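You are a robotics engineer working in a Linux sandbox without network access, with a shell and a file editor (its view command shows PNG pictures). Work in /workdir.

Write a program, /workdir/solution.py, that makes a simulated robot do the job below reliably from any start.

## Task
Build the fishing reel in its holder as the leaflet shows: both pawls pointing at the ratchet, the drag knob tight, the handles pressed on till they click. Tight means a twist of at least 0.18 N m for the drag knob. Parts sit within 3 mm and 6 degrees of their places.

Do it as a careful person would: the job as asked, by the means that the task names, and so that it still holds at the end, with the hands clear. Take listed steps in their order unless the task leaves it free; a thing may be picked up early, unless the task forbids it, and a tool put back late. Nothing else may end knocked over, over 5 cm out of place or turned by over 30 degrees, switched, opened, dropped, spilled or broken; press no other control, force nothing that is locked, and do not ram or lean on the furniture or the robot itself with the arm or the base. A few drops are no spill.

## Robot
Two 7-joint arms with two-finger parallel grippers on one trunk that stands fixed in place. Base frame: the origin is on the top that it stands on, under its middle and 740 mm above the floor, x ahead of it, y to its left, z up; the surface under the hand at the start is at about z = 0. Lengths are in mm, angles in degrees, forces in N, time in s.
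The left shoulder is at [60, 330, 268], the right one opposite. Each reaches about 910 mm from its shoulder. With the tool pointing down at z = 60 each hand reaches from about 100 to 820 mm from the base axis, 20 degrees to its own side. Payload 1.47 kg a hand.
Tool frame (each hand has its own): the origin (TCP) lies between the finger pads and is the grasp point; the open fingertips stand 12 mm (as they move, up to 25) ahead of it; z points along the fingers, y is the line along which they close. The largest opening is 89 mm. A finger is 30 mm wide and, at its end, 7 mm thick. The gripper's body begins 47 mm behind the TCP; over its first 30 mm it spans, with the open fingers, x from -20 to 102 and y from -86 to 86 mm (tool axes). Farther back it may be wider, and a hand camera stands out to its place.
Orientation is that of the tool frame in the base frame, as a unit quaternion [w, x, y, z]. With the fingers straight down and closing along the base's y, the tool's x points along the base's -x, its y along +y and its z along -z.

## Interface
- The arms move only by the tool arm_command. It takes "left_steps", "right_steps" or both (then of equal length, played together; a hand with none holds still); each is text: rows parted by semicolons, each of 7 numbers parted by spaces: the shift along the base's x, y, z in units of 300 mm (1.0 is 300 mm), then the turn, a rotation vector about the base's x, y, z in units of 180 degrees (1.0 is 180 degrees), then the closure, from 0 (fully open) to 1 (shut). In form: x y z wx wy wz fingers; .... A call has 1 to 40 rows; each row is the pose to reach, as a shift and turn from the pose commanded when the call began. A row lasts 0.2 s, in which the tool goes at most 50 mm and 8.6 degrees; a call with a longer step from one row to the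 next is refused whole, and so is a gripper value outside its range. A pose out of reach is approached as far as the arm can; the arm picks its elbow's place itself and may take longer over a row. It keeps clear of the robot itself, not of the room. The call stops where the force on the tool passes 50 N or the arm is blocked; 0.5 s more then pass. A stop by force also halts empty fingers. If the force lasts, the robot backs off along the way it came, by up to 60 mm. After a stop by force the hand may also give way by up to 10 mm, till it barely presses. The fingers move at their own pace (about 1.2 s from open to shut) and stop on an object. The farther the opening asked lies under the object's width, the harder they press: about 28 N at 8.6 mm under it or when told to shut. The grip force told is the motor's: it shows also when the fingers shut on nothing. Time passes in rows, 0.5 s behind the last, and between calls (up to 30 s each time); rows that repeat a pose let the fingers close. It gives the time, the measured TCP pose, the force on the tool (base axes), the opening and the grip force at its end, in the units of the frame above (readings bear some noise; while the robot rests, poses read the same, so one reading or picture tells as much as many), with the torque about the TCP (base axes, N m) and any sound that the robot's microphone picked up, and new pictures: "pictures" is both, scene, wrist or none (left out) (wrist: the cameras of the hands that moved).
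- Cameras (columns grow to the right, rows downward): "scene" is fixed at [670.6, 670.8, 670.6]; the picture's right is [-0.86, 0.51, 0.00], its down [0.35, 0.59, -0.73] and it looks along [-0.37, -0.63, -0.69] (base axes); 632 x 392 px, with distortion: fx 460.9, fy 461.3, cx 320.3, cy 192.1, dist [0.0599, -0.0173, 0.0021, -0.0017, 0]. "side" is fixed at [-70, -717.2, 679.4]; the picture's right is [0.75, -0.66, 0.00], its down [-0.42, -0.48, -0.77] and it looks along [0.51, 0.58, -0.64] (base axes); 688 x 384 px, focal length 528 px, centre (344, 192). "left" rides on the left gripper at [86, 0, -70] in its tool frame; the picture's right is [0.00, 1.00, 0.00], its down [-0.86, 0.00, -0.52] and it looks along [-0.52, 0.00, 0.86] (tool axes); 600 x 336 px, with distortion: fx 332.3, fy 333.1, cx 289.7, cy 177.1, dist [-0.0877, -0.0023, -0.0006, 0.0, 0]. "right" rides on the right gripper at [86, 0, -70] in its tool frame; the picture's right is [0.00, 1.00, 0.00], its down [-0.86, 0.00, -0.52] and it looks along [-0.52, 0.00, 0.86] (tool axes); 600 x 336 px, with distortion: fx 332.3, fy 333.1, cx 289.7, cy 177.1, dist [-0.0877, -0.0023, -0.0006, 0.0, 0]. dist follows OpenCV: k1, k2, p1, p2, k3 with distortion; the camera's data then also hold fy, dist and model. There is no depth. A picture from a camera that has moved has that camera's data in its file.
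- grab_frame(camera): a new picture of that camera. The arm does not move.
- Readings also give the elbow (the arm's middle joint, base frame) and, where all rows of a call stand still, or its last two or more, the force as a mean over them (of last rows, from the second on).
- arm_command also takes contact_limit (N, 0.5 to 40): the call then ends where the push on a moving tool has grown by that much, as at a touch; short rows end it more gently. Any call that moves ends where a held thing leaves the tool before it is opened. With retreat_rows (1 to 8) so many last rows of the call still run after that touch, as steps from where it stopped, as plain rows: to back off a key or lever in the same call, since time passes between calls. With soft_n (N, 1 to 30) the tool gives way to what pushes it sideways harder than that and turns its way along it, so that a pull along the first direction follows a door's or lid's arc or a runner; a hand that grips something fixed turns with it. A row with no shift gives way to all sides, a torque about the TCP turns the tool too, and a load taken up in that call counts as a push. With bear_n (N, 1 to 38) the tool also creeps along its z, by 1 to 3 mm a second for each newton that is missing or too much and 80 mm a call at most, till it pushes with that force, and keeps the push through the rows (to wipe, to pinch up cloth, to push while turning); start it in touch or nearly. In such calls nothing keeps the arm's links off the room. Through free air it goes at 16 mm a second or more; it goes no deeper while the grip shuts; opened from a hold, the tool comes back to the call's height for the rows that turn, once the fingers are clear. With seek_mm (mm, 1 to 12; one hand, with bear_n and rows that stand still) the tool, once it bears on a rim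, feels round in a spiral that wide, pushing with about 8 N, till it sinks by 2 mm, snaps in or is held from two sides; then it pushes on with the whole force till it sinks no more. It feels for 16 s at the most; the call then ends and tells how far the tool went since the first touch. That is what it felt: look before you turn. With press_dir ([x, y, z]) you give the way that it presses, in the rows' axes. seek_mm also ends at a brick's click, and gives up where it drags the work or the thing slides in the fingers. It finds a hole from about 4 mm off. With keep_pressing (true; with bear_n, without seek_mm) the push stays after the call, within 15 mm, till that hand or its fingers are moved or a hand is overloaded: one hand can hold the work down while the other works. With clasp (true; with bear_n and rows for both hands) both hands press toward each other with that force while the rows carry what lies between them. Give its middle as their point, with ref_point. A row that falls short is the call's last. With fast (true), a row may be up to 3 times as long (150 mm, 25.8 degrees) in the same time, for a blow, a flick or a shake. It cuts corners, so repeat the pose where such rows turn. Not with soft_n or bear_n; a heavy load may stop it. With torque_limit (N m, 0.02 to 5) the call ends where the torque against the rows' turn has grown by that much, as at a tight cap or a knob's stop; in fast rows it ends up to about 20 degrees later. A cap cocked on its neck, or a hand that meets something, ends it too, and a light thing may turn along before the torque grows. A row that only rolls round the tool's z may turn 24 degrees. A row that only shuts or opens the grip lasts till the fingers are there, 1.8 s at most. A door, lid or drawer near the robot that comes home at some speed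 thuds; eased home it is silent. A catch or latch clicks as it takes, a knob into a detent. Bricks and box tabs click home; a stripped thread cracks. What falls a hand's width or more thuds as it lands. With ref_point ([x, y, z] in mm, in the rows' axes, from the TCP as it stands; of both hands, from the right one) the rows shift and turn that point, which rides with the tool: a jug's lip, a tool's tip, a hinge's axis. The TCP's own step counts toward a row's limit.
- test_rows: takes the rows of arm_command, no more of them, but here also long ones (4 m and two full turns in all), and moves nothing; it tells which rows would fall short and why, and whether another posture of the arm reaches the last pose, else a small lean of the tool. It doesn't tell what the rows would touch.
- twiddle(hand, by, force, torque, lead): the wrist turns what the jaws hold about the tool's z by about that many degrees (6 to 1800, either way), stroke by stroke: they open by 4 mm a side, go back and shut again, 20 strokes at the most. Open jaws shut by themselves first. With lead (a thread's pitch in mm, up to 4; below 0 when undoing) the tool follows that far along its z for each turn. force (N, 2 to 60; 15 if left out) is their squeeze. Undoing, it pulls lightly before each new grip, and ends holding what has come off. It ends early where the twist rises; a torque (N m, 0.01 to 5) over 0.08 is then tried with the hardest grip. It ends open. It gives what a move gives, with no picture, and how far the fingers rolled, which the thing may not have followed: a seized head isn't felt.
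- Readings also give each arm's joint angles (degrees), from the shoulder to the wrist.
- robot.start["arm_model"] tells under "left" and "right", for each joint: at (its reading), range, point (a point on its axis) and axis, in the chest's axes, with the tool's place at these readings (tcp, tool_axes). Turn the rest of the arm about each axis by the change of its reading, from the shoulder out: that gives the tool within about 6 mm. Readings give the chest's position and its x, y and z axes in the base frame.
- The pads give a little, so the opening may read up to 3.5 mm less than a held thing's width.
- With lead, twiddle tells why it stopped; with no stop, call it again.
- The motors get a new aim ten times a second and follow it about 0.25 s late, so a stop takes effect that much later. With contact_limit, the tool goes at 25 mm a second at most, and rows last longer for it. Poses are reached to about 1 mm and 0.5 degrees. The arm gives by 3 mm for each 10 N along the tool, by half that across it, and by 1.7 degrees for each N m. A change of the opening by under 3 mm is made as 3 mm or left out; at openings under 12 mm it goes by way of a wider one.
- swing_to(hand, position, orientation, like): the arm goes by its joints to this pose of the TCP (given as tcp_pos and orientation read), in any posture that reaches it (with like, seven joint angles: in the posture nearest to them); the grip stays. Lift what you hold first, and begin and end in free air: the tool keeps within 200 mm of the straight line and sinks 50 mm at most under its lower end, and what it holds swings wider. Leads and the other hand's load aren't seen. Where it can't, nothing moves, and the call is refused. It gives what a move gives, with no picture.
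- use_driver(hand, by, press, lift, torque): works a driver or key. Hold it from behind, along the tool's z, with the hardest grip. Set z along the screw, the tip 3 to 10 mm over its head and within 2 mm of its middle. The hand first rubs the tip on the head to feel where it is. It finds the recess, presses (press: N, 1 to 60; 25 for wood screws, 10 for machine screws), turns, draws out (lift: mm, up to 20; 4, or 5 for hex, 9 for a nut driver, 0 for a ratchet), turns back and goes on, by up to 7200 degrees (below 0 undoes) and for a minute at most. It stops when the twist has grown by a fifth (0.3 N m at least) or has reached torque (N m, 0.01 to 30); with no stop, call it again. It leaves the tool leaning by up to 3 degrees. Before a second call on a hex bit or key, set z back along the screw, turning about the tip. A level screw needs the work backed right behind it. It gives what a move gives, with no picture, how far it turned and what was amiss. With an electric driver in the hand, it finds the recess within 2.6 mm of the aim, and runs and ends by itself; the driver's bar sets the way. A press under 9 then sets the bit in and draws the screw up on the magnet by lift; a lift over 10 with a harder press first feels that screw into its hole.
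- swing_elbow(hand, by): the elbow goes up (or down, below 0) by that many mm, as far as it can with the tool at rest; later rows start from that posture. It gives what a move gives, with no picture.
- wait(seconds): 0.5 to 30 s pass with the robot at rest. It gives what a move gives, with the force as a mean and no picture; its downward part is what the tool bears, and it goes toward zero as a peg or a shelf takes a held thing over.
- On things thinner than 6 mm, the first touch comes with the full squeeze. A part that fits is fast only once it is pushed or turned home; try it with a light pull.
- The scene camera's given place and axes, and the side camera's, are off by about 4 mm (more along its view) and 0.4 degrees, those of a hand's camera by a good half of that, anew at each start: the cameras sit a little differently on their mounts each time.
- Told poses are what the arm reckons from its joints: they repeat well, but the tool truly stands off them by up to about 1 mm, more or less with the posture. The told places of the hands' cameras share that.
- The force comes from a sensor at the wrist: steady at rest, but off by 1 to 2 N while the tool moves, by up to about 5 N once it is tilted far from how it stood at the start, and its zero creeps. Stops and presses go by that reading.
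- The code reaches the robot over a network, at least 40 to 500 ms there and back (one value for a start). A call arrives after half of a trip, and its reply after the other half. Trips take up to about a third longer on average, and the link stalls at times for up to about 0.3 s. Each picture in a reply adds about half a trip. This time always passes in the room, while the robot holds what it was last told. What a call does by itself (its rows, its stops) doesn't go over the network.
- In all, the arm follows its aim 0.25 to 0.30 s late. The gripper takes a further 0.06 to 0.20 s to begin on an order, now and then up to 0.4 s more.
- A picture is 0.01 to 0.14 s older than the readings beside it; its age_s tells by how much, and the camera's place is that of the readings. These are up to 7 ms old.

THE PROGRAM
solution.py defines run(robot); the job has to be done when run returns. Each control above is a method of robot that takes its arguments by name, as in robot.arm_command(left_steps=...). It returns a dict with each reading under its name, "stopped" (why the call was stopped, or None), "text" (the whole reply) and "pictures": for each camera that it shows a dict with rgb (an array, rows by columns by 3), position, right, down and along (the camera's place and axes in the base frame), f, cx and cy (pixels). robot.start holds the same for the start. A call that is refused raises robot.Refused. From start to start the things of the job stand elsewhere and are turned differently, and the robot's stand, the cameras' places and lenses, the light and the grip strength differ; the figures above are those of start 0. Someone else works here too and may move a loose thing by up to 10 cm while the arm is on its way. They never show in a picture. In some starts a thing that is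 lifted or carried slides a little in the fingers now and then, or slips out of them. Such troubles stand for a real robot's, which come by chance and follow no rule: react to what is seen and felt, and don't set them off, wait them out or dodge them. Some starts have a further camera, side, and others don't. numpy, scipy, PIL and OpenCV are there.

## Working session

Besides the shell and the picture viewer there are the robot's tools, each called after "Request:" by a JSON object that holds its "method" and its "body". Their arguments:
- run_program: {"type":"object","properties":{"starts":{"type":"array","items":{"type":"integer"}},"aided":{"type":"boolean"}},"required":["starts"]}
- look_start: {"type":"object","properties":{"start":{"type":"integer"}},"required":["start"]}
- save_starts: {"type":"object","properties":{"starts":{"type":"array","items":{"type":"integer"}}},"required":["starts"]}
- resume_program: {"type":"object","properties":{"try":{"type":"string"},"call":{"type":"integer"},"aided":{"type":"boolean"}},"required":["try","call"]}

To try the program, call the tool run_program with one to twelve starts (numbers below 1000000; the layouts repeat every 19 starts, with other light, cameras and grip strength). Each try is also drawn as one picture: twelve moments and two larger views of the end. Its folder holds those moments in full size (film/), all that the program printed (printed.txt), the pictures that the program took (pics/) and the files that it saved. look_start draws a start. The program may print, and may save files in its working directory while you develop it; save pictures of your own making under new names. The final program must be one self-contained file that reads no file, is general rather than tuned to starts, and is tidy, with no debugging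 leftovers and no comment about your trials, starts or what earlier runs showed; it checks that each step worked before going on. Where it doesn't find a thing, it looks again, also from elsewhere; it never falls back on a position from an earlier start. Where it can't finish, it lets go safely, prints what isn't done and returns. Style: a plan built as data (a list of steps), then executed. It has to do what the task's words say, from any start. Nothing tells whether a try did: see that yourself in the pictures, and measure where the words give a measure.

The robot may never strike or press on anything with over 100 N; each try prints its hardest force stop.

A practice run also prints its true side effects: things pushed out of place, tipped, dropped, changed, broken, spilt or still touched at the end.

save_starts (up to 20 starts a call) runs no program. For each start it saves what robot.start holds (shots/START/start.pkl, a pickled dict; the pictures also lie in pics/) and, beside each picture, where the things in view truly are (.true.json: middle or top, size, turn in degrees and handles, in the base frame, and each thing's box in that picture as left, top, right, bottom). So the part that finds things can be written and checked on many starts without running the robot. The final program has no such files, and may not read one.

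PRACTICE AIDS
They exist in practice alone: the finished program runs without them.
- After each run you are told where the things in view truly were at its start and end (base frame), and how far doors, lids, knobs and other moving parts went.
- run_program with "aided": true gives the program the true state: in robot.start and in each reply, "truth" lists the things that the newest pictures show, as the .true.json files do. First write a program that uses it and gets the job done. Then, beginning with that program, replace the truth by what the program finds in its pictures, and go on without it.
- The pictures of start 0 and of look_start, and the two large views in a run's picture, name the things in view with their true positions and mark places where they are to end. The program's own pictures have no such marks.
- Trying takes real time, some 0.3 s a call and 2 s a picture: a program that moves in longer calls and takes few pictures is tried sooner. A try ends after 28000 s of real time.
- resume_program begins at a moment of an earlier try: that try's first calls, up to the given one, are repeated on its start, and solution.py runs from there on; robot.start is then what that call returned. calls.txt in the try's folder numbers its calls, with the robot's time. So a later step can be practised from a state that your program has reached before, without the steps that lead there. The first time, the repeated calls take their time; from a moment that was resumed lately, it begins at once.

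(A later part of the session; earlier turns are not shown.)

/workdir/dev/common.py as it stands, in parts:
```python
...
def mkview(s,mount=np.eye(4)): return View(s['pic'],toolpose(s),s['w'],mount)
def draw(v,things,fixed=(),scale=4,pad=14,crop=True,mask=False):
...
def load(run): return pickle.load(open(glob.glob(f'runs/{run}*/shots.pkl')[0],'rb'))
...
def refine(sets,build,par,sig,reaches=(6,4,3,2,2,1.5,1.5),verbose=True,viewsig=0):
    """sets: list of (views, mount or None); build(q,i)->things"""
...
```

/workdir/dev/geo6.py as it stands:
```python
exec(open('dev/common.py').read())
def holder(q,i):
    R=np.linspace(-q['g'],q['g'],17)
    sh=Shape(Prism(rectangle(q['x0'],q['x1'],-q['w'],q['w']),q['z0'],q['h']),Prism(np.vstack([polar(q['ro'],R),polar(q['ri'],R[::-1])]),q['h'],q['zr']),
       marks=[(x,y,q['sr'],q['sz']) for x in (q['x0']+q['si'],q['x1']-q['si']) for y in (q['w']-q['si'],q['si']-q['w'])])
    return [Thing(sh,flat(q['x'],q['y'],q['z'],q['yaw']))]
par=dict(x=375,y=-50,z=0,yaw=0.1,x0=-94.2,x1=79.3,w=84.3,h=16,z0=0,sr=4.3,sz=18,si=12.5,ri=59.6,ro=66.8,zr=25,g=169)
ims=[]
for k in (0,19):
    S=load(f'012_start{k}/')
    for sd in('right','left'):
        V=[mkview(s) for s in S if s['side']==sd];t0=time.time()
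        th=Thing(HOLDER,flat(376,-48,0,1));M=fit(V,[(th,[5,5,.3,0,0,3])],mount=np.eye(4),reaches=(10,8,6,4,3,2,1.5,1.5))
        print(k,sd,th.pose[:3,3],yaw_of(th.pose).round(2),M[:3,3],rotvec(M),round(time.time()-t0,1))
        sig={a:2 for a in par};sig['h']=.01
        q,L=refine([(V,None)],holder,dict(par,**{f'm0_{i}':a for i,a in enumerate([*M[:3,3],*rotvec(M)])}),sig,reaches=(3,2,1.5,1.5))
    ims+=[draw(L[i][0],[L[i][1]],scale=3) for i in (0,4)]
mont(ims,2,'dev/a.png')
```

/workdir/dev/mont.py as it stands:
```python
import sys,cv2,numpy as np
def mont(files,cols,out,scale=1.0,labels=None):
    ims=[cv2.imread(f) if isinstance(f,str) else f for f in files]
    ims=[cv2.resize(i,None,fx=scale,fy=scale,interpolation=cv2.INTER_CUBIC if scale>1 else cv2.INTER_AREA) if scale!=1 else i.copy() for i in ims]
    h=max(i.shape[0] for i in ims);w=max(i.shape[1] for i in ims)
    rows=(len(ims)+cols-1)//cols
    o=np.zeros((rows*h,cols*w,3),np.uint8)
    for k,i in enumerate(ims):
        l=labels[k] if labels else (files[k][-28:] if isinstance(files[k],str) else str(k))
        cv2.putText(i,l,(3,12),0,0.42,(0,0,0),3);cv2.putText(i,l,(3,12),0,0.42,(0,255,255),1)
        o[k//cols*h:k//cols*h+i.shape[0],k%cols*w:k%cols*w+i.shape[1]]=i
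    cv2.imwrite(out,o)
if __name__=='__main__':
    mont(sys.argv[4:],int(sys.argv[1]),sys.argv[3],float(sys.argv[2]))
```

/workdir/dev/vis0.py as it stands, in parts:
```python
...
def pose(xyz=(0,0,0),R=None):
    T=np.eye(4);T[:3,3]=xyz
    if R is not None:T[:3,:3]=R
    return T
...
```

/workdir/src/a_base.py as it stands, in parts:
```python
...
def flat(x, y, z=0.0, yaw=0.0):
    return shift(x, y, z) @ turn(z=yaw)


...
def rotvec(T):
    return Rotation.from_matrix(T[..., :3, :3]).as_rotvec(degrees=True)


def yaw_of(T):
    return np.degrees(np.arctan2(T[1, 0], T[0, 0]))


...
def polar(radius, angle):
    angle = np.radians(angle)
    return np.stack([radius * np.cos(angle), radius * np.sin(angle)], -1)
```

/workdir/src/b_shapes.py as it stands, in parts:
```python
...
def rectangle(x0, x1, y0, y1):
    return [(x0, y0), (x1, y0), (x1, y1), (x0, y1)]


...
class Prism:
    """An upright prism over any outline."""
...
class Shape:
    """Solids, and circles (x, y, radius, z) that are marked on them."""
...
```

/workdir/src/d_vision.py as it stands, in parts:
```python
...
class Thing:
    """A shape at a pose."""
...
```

View /workdir/dev/a.png

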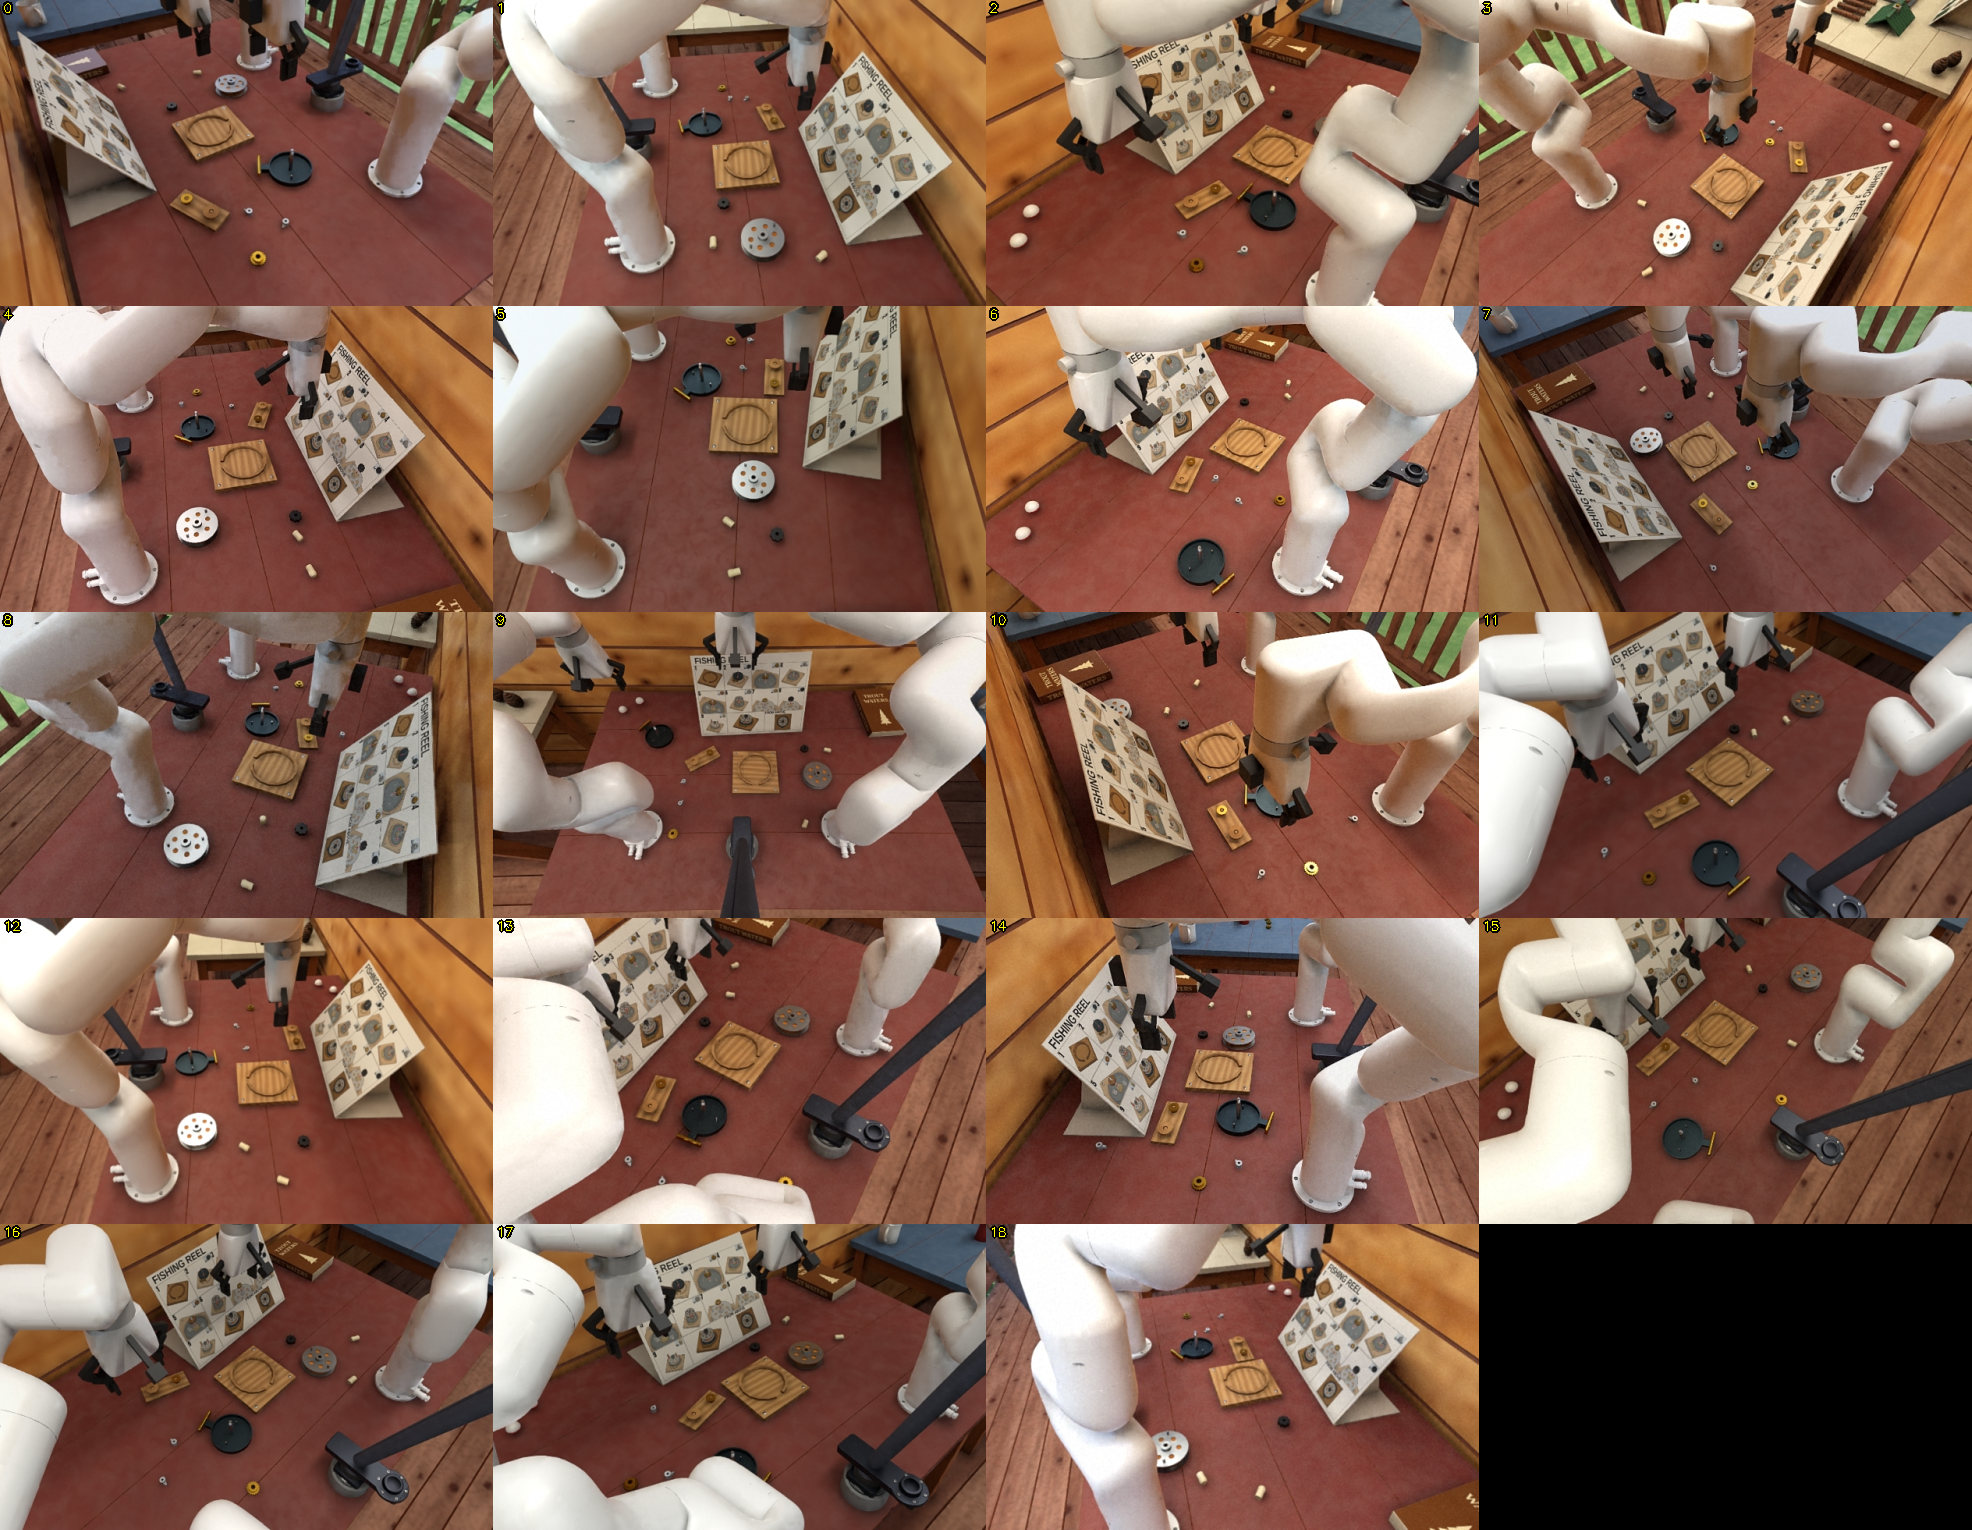

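```bash
cd /workdir && sed -i "s#load(f'012_start{k}/')#load(f'012_start{k}')#" dev/geo6.py && python3 dev/geo6.py
```

```text
0 right [374.55 -49.98  -1.47] -0.06 [-2.21  2.3   3.99] [-0.04 -0.04  0.16] 0.9
n 7769 met 0.6 med 0.209
  x 374.56(0.02), y -49.97(0.02), z -1.14(0.09), yaw 0.03(0.08), x0 -94.50(0.11), x1 79.39(0.09), w 84.53(0.09), h 16.00(0.01), z0 -0.20(1.99), sr 4.27(0.05), sz 17.77(0.16), si 12.50(0.08), ri 59.86(0.06), ro 67.07(0.06), zr 24.51(0.08), g 168.98(0.08), m0_0 -2.32(0.06), m0_1 2.36(0.10), m0_2 2.37(0.19), m0_3 -0.06(0.02), m0_4 -0.01(0.02), m0_5 0.09(0.08)
0 left [373.94 -49.4   -1.72] -0.11 [-1.86 -0.41  2.1 ] [ 0.19  0.2  -0.1 ] 0.9
n 7851 met 0.63 med 0.246
  x 373.93(0.02), y -49.41(0.02), z -1.48(0.09), yaw -0.08(0.08), x0 -94.20(0.11), x1 79.22(0.09), w 84.23(0.09), h 16.00(0.01), z0 0.32(1.97), sr 4.27(0.05), sz 17.82(0.16), si 12.43(0.08), ri 59.67(0.06), ro 66.86(0.06), zr 24.55(0.08), g 169.01(0.08), m0_0 -1.83(0.06), m0_1 -0.58(0.10), m0_2 1.14(0.19), m0_3 0.14(0.02), m0_4 0.19(0.02), m0_5 -0.12(0.08)
19 right [374.71 -50.31  -0.9 ] -0.12 [-0.26  0.13  2.69] [-0.29 -0.02  0.24] 0.9
n 7783 met 0.67 med 0.182
  x 374.73(0.02), y -50.29(0.01), z -0.77(0.09), yaw -0.12(0.08), x0 -94.55(0.10), x1 79.42(0.09), w 84.49(0.08), h 16.00(0.01), z0 0.08(1.98), sr 4.32(0.04), sz 17.96(0.14), si 12.52(0.08), ri 59.91(0.05), ro 67.07(0.06), zr 24.74(0.08), g 168.96(0.07), m0_0 -0.39(0.06), m0_1 0.08(0.09), m0_2 1.07(0.17), m0_3 -0.32(0.02), m0_4 0.01(0.02), m0_5 0.25(0.07)
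19 left [374.79 -50.45  -0.97] 0.07 [-0.29 -1.02  1.62] [-0.23  0.1  -0.12] 0.9
n 7839 met 0.63 med 0.217
  x 374.80(0.02), y -50.46(0.02), z -0.71(0.09), yaw 0.05(0.08), x0 -94.29(0.10), x1 79.30(0.09), w 84.29(0.08), h 16.00(0.01), z0 0.36(1.97), sr 4.29(0.04), sz 17.91(0.15), si 12.49(0.08), ri 59.76(0.05), ro 66.92(0.06), zr 24.62(0.08), g 168.98(0.07), m0_0 -0.28(0.06), m0_1 -1.12(0.10), m0_2 0.41(0.18), m0_3 -0.27(0.02), m0_4 0.09(0.02), m0_5 -0.10(0.08)
```

```bash
cd /workdir && cat > dev/geo7.py <<'E'
exec(open('dev/common.py').read())
def holder(q,i):
    R=np.linspace(-q['g'],q['g'],17)
    sh=Shape(Prism(rectangle(q['x0'],q['x1'],-q['w'],q['w']),0,q['h']),Prism(np.vstack([polar(q['ro'],R),polar(q['ri'],R[::-1])]),q['zb'],q['zr']),
       marks=[(x,y,q['sr'],q['sz']) for x in (q['x0']+q['si'],q['x1']-q['si']) for y in (q['w']-q['si'],q['si']-q['w'])])
    return [Thing(sh,flat(q['x%d_'%i],q['y%d_'%i],q['z%d_'%i],q['yaw%d_'%i]))]
par=dict(x0=-94.4,x1=79.3,w=84.4,h=16,zb=16,sr=4.3,sz=18,si=12.5,ri=59.8,ro=67,zr=24.6,g=169)
sig={a:2 for a in par};sig['zb']=.01
sets=[]
for k in (0,19):
    S=load(f'012_start{k}')
    for sd in('right','left'):
        V=[mkview(s) for s in S if s['side']==sd];i=len(sets)
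        th=Thing(HOLDER,flat(376,-48,0,1));M=fit(V,[(th,[5,5,.3,0,0,3])],mount=np.eye(4),reaches=(10,8,6,4,3,2,1.5,1.5))
        par.update({f'm{i}_{j}':a for j,a in enumerate([*M[:3,3],*rotvec(M)])})
        for a,b in zip(('x','y','z','yaw'),(*th.pose[:3,3],yaw_of(th.pose))): par[f'{a}{i}_']=b;sig[f'{a}{i}_']=2
        sets.append((V,None))
for i in range(4):
    p={k.replace(f'm{i}_','m0_').replace(f'{i}_','0_') if k[0]!='m' or k[1]==str(i) else 'zz':v for k,v in par.items() if not(k[-1]=='_' and k[-2]!=str(i))};p.pop('zz',0)
    q,L=refine([sets[i]],holder,p,{k:sig.get(k,2) for k in p if k[0]!='m'},reaches=(2,1.5,1.5),viewsig=.25)
mont([draw(L[i][0],[L[i][1]],scale=3) for i in (0,1,4,8)],2,'dev/a.png')
E
python3 dev/geo7.py
```

```text
n 7776 met 0.61 med 0.13
  x0 -94.66(0.16), x1 79.56(0.14), w 84.65(0.14), h 15.26(0.13), zb 16.00(0.01), sr 4.27(0.05), sz 17.40(0.16), si 12.66(0.09), ri 59.80(0.09), ro 67.03(0.11), zr 24.18(0.08), g 169.02(0.07), x0_ 374.53(0.10), y0_ -49.94(0.09), z0_ -0.76(0.34), yaw0_ -0.04(0.11), m0_0 -2.18(0.22), m0_1 2.55(0.25), m0_2 2.47(0.43), m0_3 -0.02(0.04), m0_4 -0.05(0.06), m0_5 0.14(0.10)
n 7851 met 0.66 med 0.127
  x0 -94.50(0.16), x1 79.43(0.13), w 84.48(0.13), h 15.21(0.13), zb 16.00(0.01), sr 4.31(0.04), sz 17.33(0.16), si 12.60(0.08), ri 59.73(0.09), ro 66.92(0.10), zr 24.13(0.08), g 169.03(0.07), x0_ 373.99(0.10), y0_ -49.41(0.09), z0_ -0.98(0.34), yaw0_ -0.09(0.11), m0_0 -1.80(0.22), m0_1 -0.43(0.24), m0_2 0.88(0.42), m0_3 0.16(0.04), m0_4 0.18(0.05), m0_5 -0.12(0.10)
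n 7788 met 0.69 med 0.113
  x0 -94.60(0.16), x1 79.48(0.13), w 84.53(0.13), h 15.23(0.13), zb 16.00(0.01), sr 4.32(0.04), sz 17.45(0.15), si 12.60(0.09), ri 59.85(0.09), ro 67.00(0.10), zr 24.24(0.08), g 169.00(0.07), x0_ 374.71(0.10), y0_ -50.30(0.09), z0_ -0.34(0.34), yaw0_ -0.08(0.11), m0_0 -0.35(0.22), m0_1 0.02(0.24), m0_2 1.34(0.42), m0_3 -0.33(0.04), m0_4 0.01(0.06), m0_5 0.21(0.10)
n 7836 met 0.65 med 0.137
  x0 -94.50(0.16), x1 79.43(0.14), w 84.46(0.14), h 15.14(0.13), zb 16.00(0.01), sr 4.29(0.04), sz 17.36(0.15), si 12.62(0.08), ri 59.75(0.09), ro 66.91(0.10), zr 24.13(0.08), g 169.00(0.07), x0_ 374.82(0.10), y0_ -50.46(0.09), z0_ -0.17(0.34), yaw0_ 0.04(0.11), m0_0 -0.12(0.22), m0_1 -1.00(0.24), m0_2 0.33(0.43), m0_3 -0.24(0.04), m0_4 0.05(0.06), m0_5 -0.09(0.10)
```

View /workdir/dev/a.png

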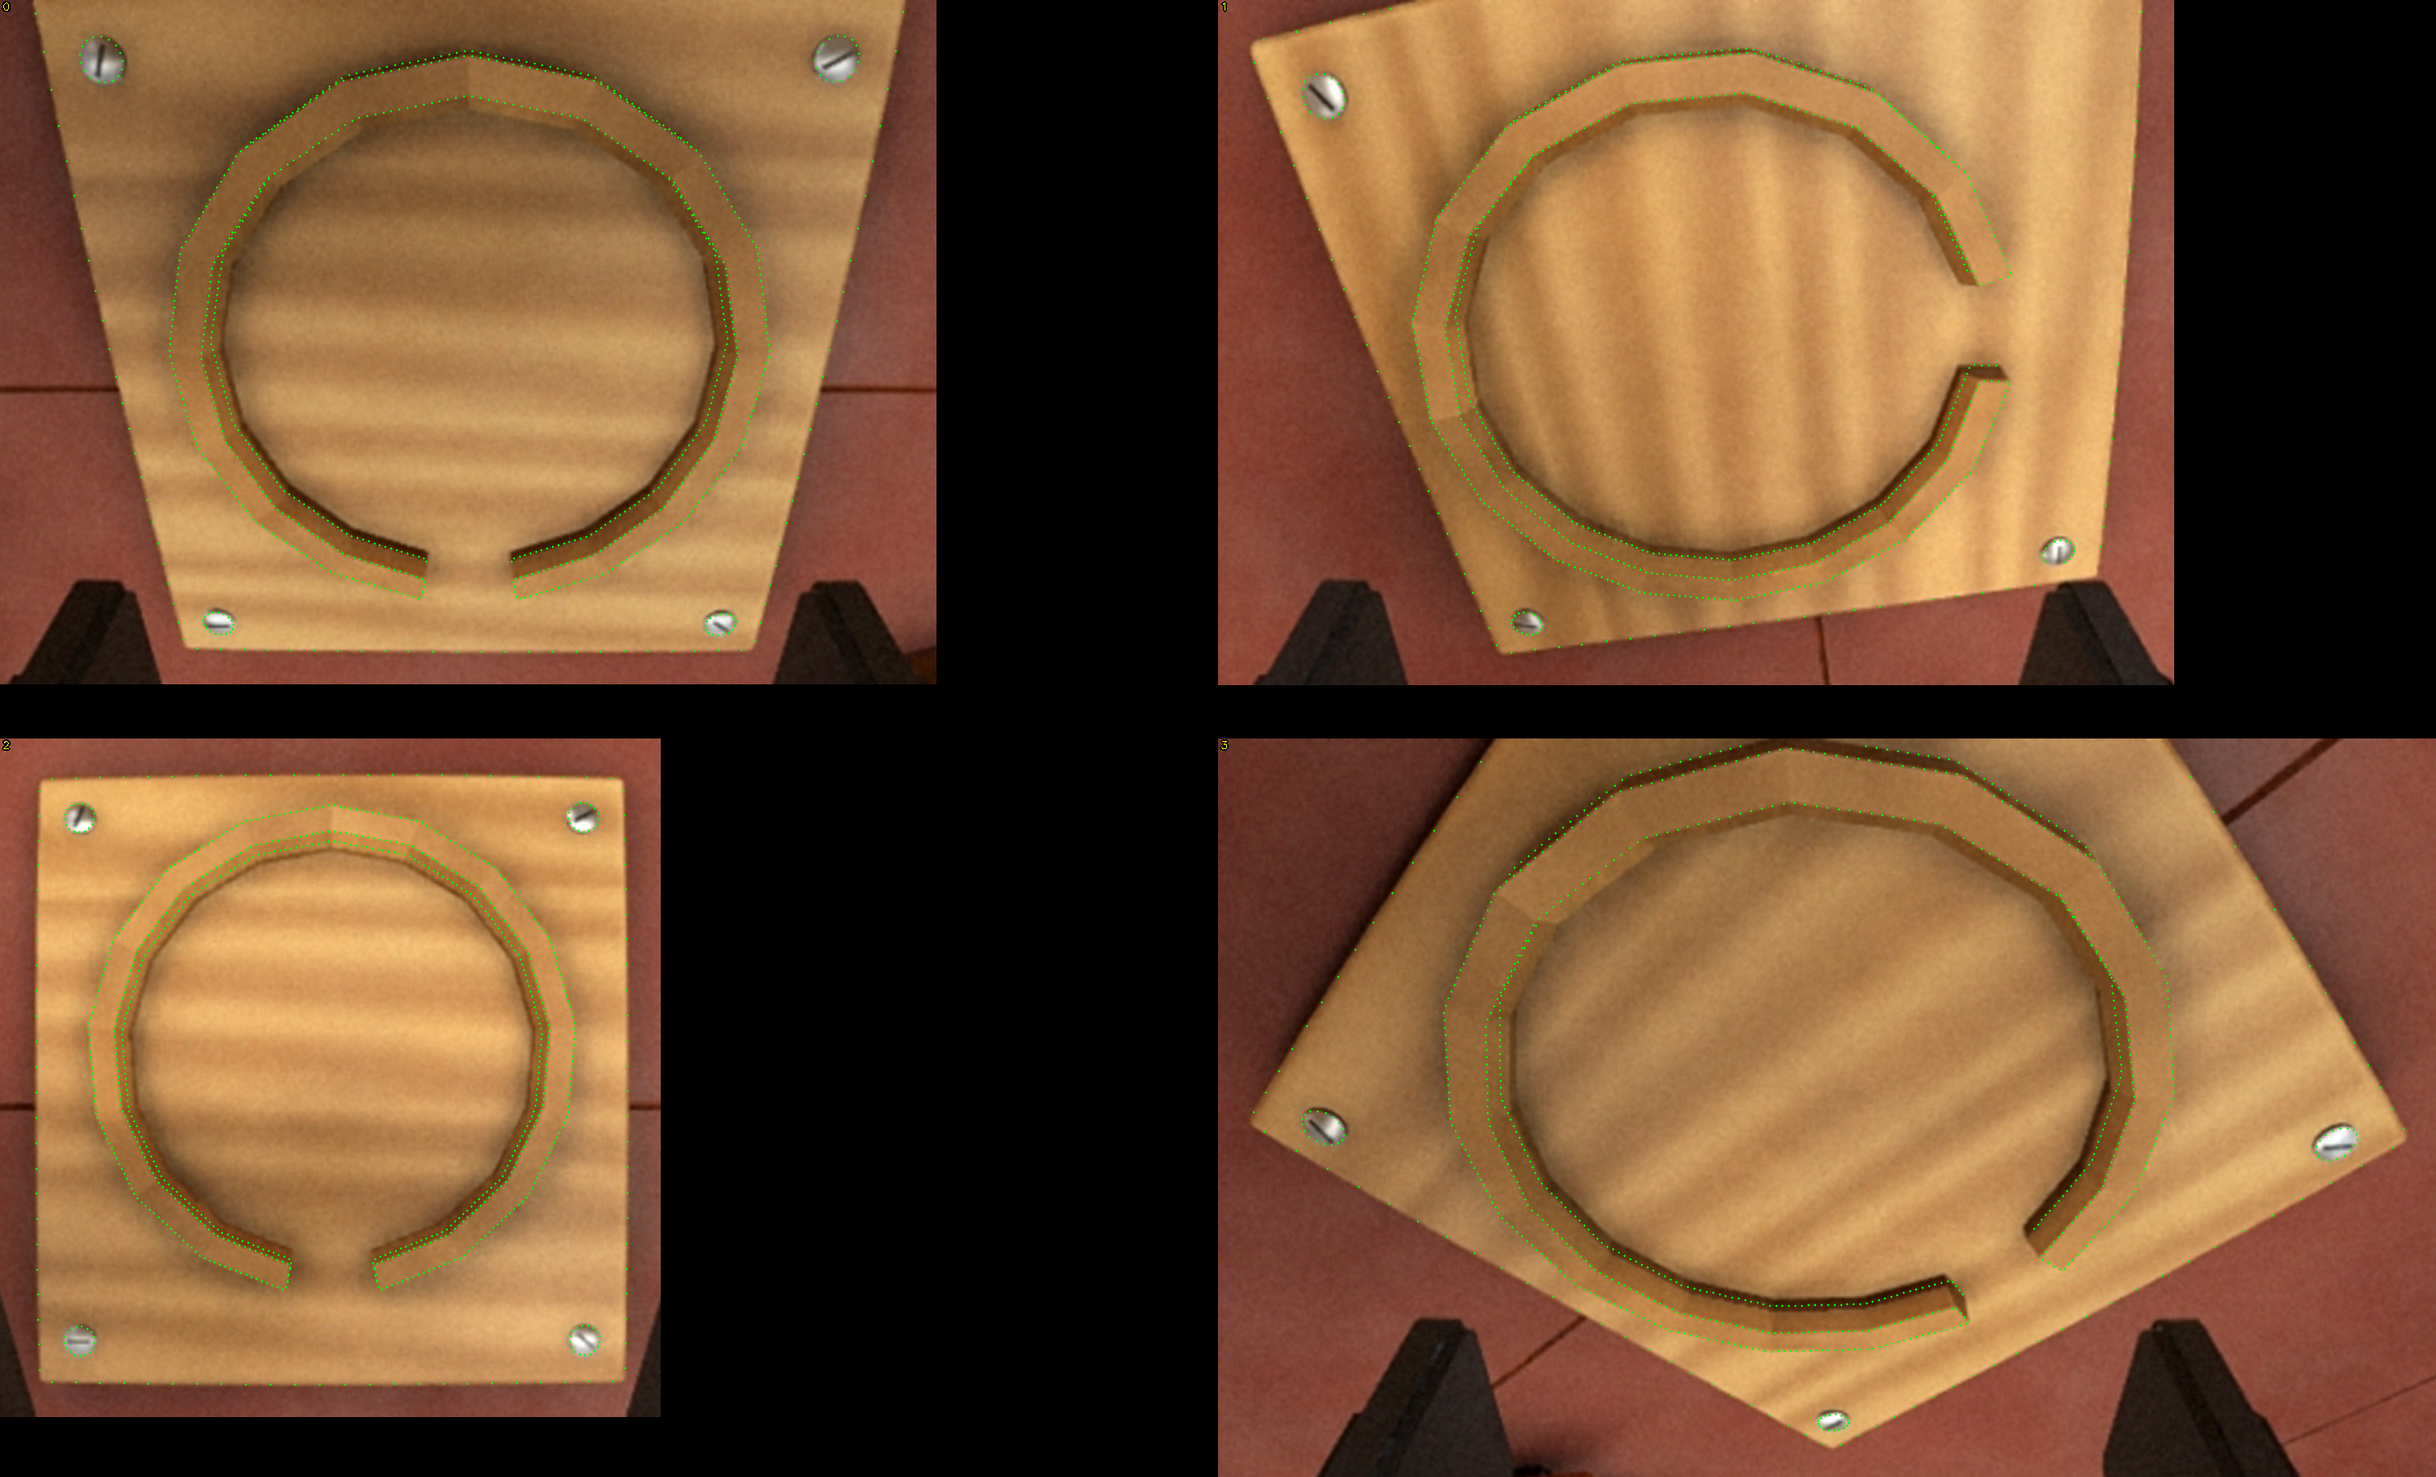

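```bash
cd /workdir && python3 - <<'E'
s=open('dev/geo7.py').read()
s=s.replace("q['zb'],q['zr']),","q['zb'],q['zr']),Prism(np.vstack([polar(q['ri']+1,R),polar(q['r0'],R[::-1])]),q['zb'],q['zc']),")
s=s.replace("g=169)","g=169,r0=57.5,zc=20.5)").replace("h=16,zb","h=15.2,zb").replace("reaches=(2,1.5,1.5)","reaches=(2,2,1.5,1.5,1.5)")
s=s.replace("for i in (0,1,4,8)],2","for i in (0,8)],2")
open('dev/geo7.py','w').write(s)
E
python3 dev/geo7.py
```

```text
n 9644 met 0.69 med 0.149
  x0 -94.37(0.16), x1 79.34(0.13), w 84.39(0.13), h 14.85(0.13), zb 16.00(0.01), sr 4.26(0.05), sz 17.05(0.16), si 12.67(0.09), ri 59.59(0.09), ro 66.80(0.10), zr 23.80(0.08), g 169.05(0.06), r0 56.48(0.09), zc 19.94(0.07), x0_ 374.52(0.10), y0_ -49.94(0.09), z0_ -0.35(0.34), yaw0_ -0.07(0.11), m0_0 -2.19(0.22), m0_1 2.45(0.24), m0_2 3.10(0.42), m0_3 -0.03(0.04), m0_4 -0.05(0.06), m0_5 0.17(0.10)
n 9719 met 0.74 med 0.141
  x0 -94.29(0.15), x1 79.26(0.13), w 84.30(0.13), h 14.95(0.12), zb 16.00(0.01), sr 4.30(0.04), sz 17.09(0.15), si 12.58(0.08), ri 59.58(0.09), ro 66.76(0.10), zr 23.91(0.07), g 169.04(0.06), r0 56.53(0.08), zc 19.97(0.07), x0_ 373.98(0.10), y0_ -49.40(0.09), z0_ -0.66(0.34), yaw0_ -0.07(0.11), m0_0 -1.80(0.22), m0_1 -0.41(0.23), m0_2 1.29(0.42), m0_3 0.16(0.03), m0_4 0.18(0.05), m0_5 -0.14(0.09)
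n 9658 met 0.8 med 0.113
  x0 -94.48(0.15), x1 79.35(0.13), w 84.41(0.13), h 14.95(0.12), zb 16.00(0.01), sr 4.32(0.04), sz 17.22(0.14), si 12.60(0.09), ri 59.73(0.09), ro 66.87(0.10), zr 24.03(0.07), g 169.02(0.06), r0 56.64(0.08), zc 20.08(0.07), x0_ 374.73(0.10), y0_ -50.30(0.09), z0_ -0.01(0.34), yaw0_ -0.10(0.11), m0_0 -0.34(0.22), m0_1 0.09(0.23), m0_2 1.61(0.41), m0_3 -0.31(0.03), m0_4 0.00(0.05), m0_5 0.22(0.09)
n 9695 met 0.75 med 0.145
  x0 -94.34(0.15), x1 79.30(0.13), w 84.31(0.13), h 14.96(0.12), zb 16.00(0.01), sr 4.28(0.04), sz 17.21(0.14), si 12.62(0.08), ri 59.62(0.09), ro 66.77(0.10), zr 23.99(0.07), g 169.02(0.06), r0 56.57(0.08), zc 20.05(0.07), x0_ 374.82(0.10), y0_ -50.46(0.09), z0_ 0.07(0.34), yaw0_ 0.05(0.11), m0_0 -0.10(0.22), m0_1 -0.95(0.23), m0_2 0.65(0.42), m0_3 -0.24(0.03), m0_4 0.05(0.05), m0_5 -0.10(0.09)
```

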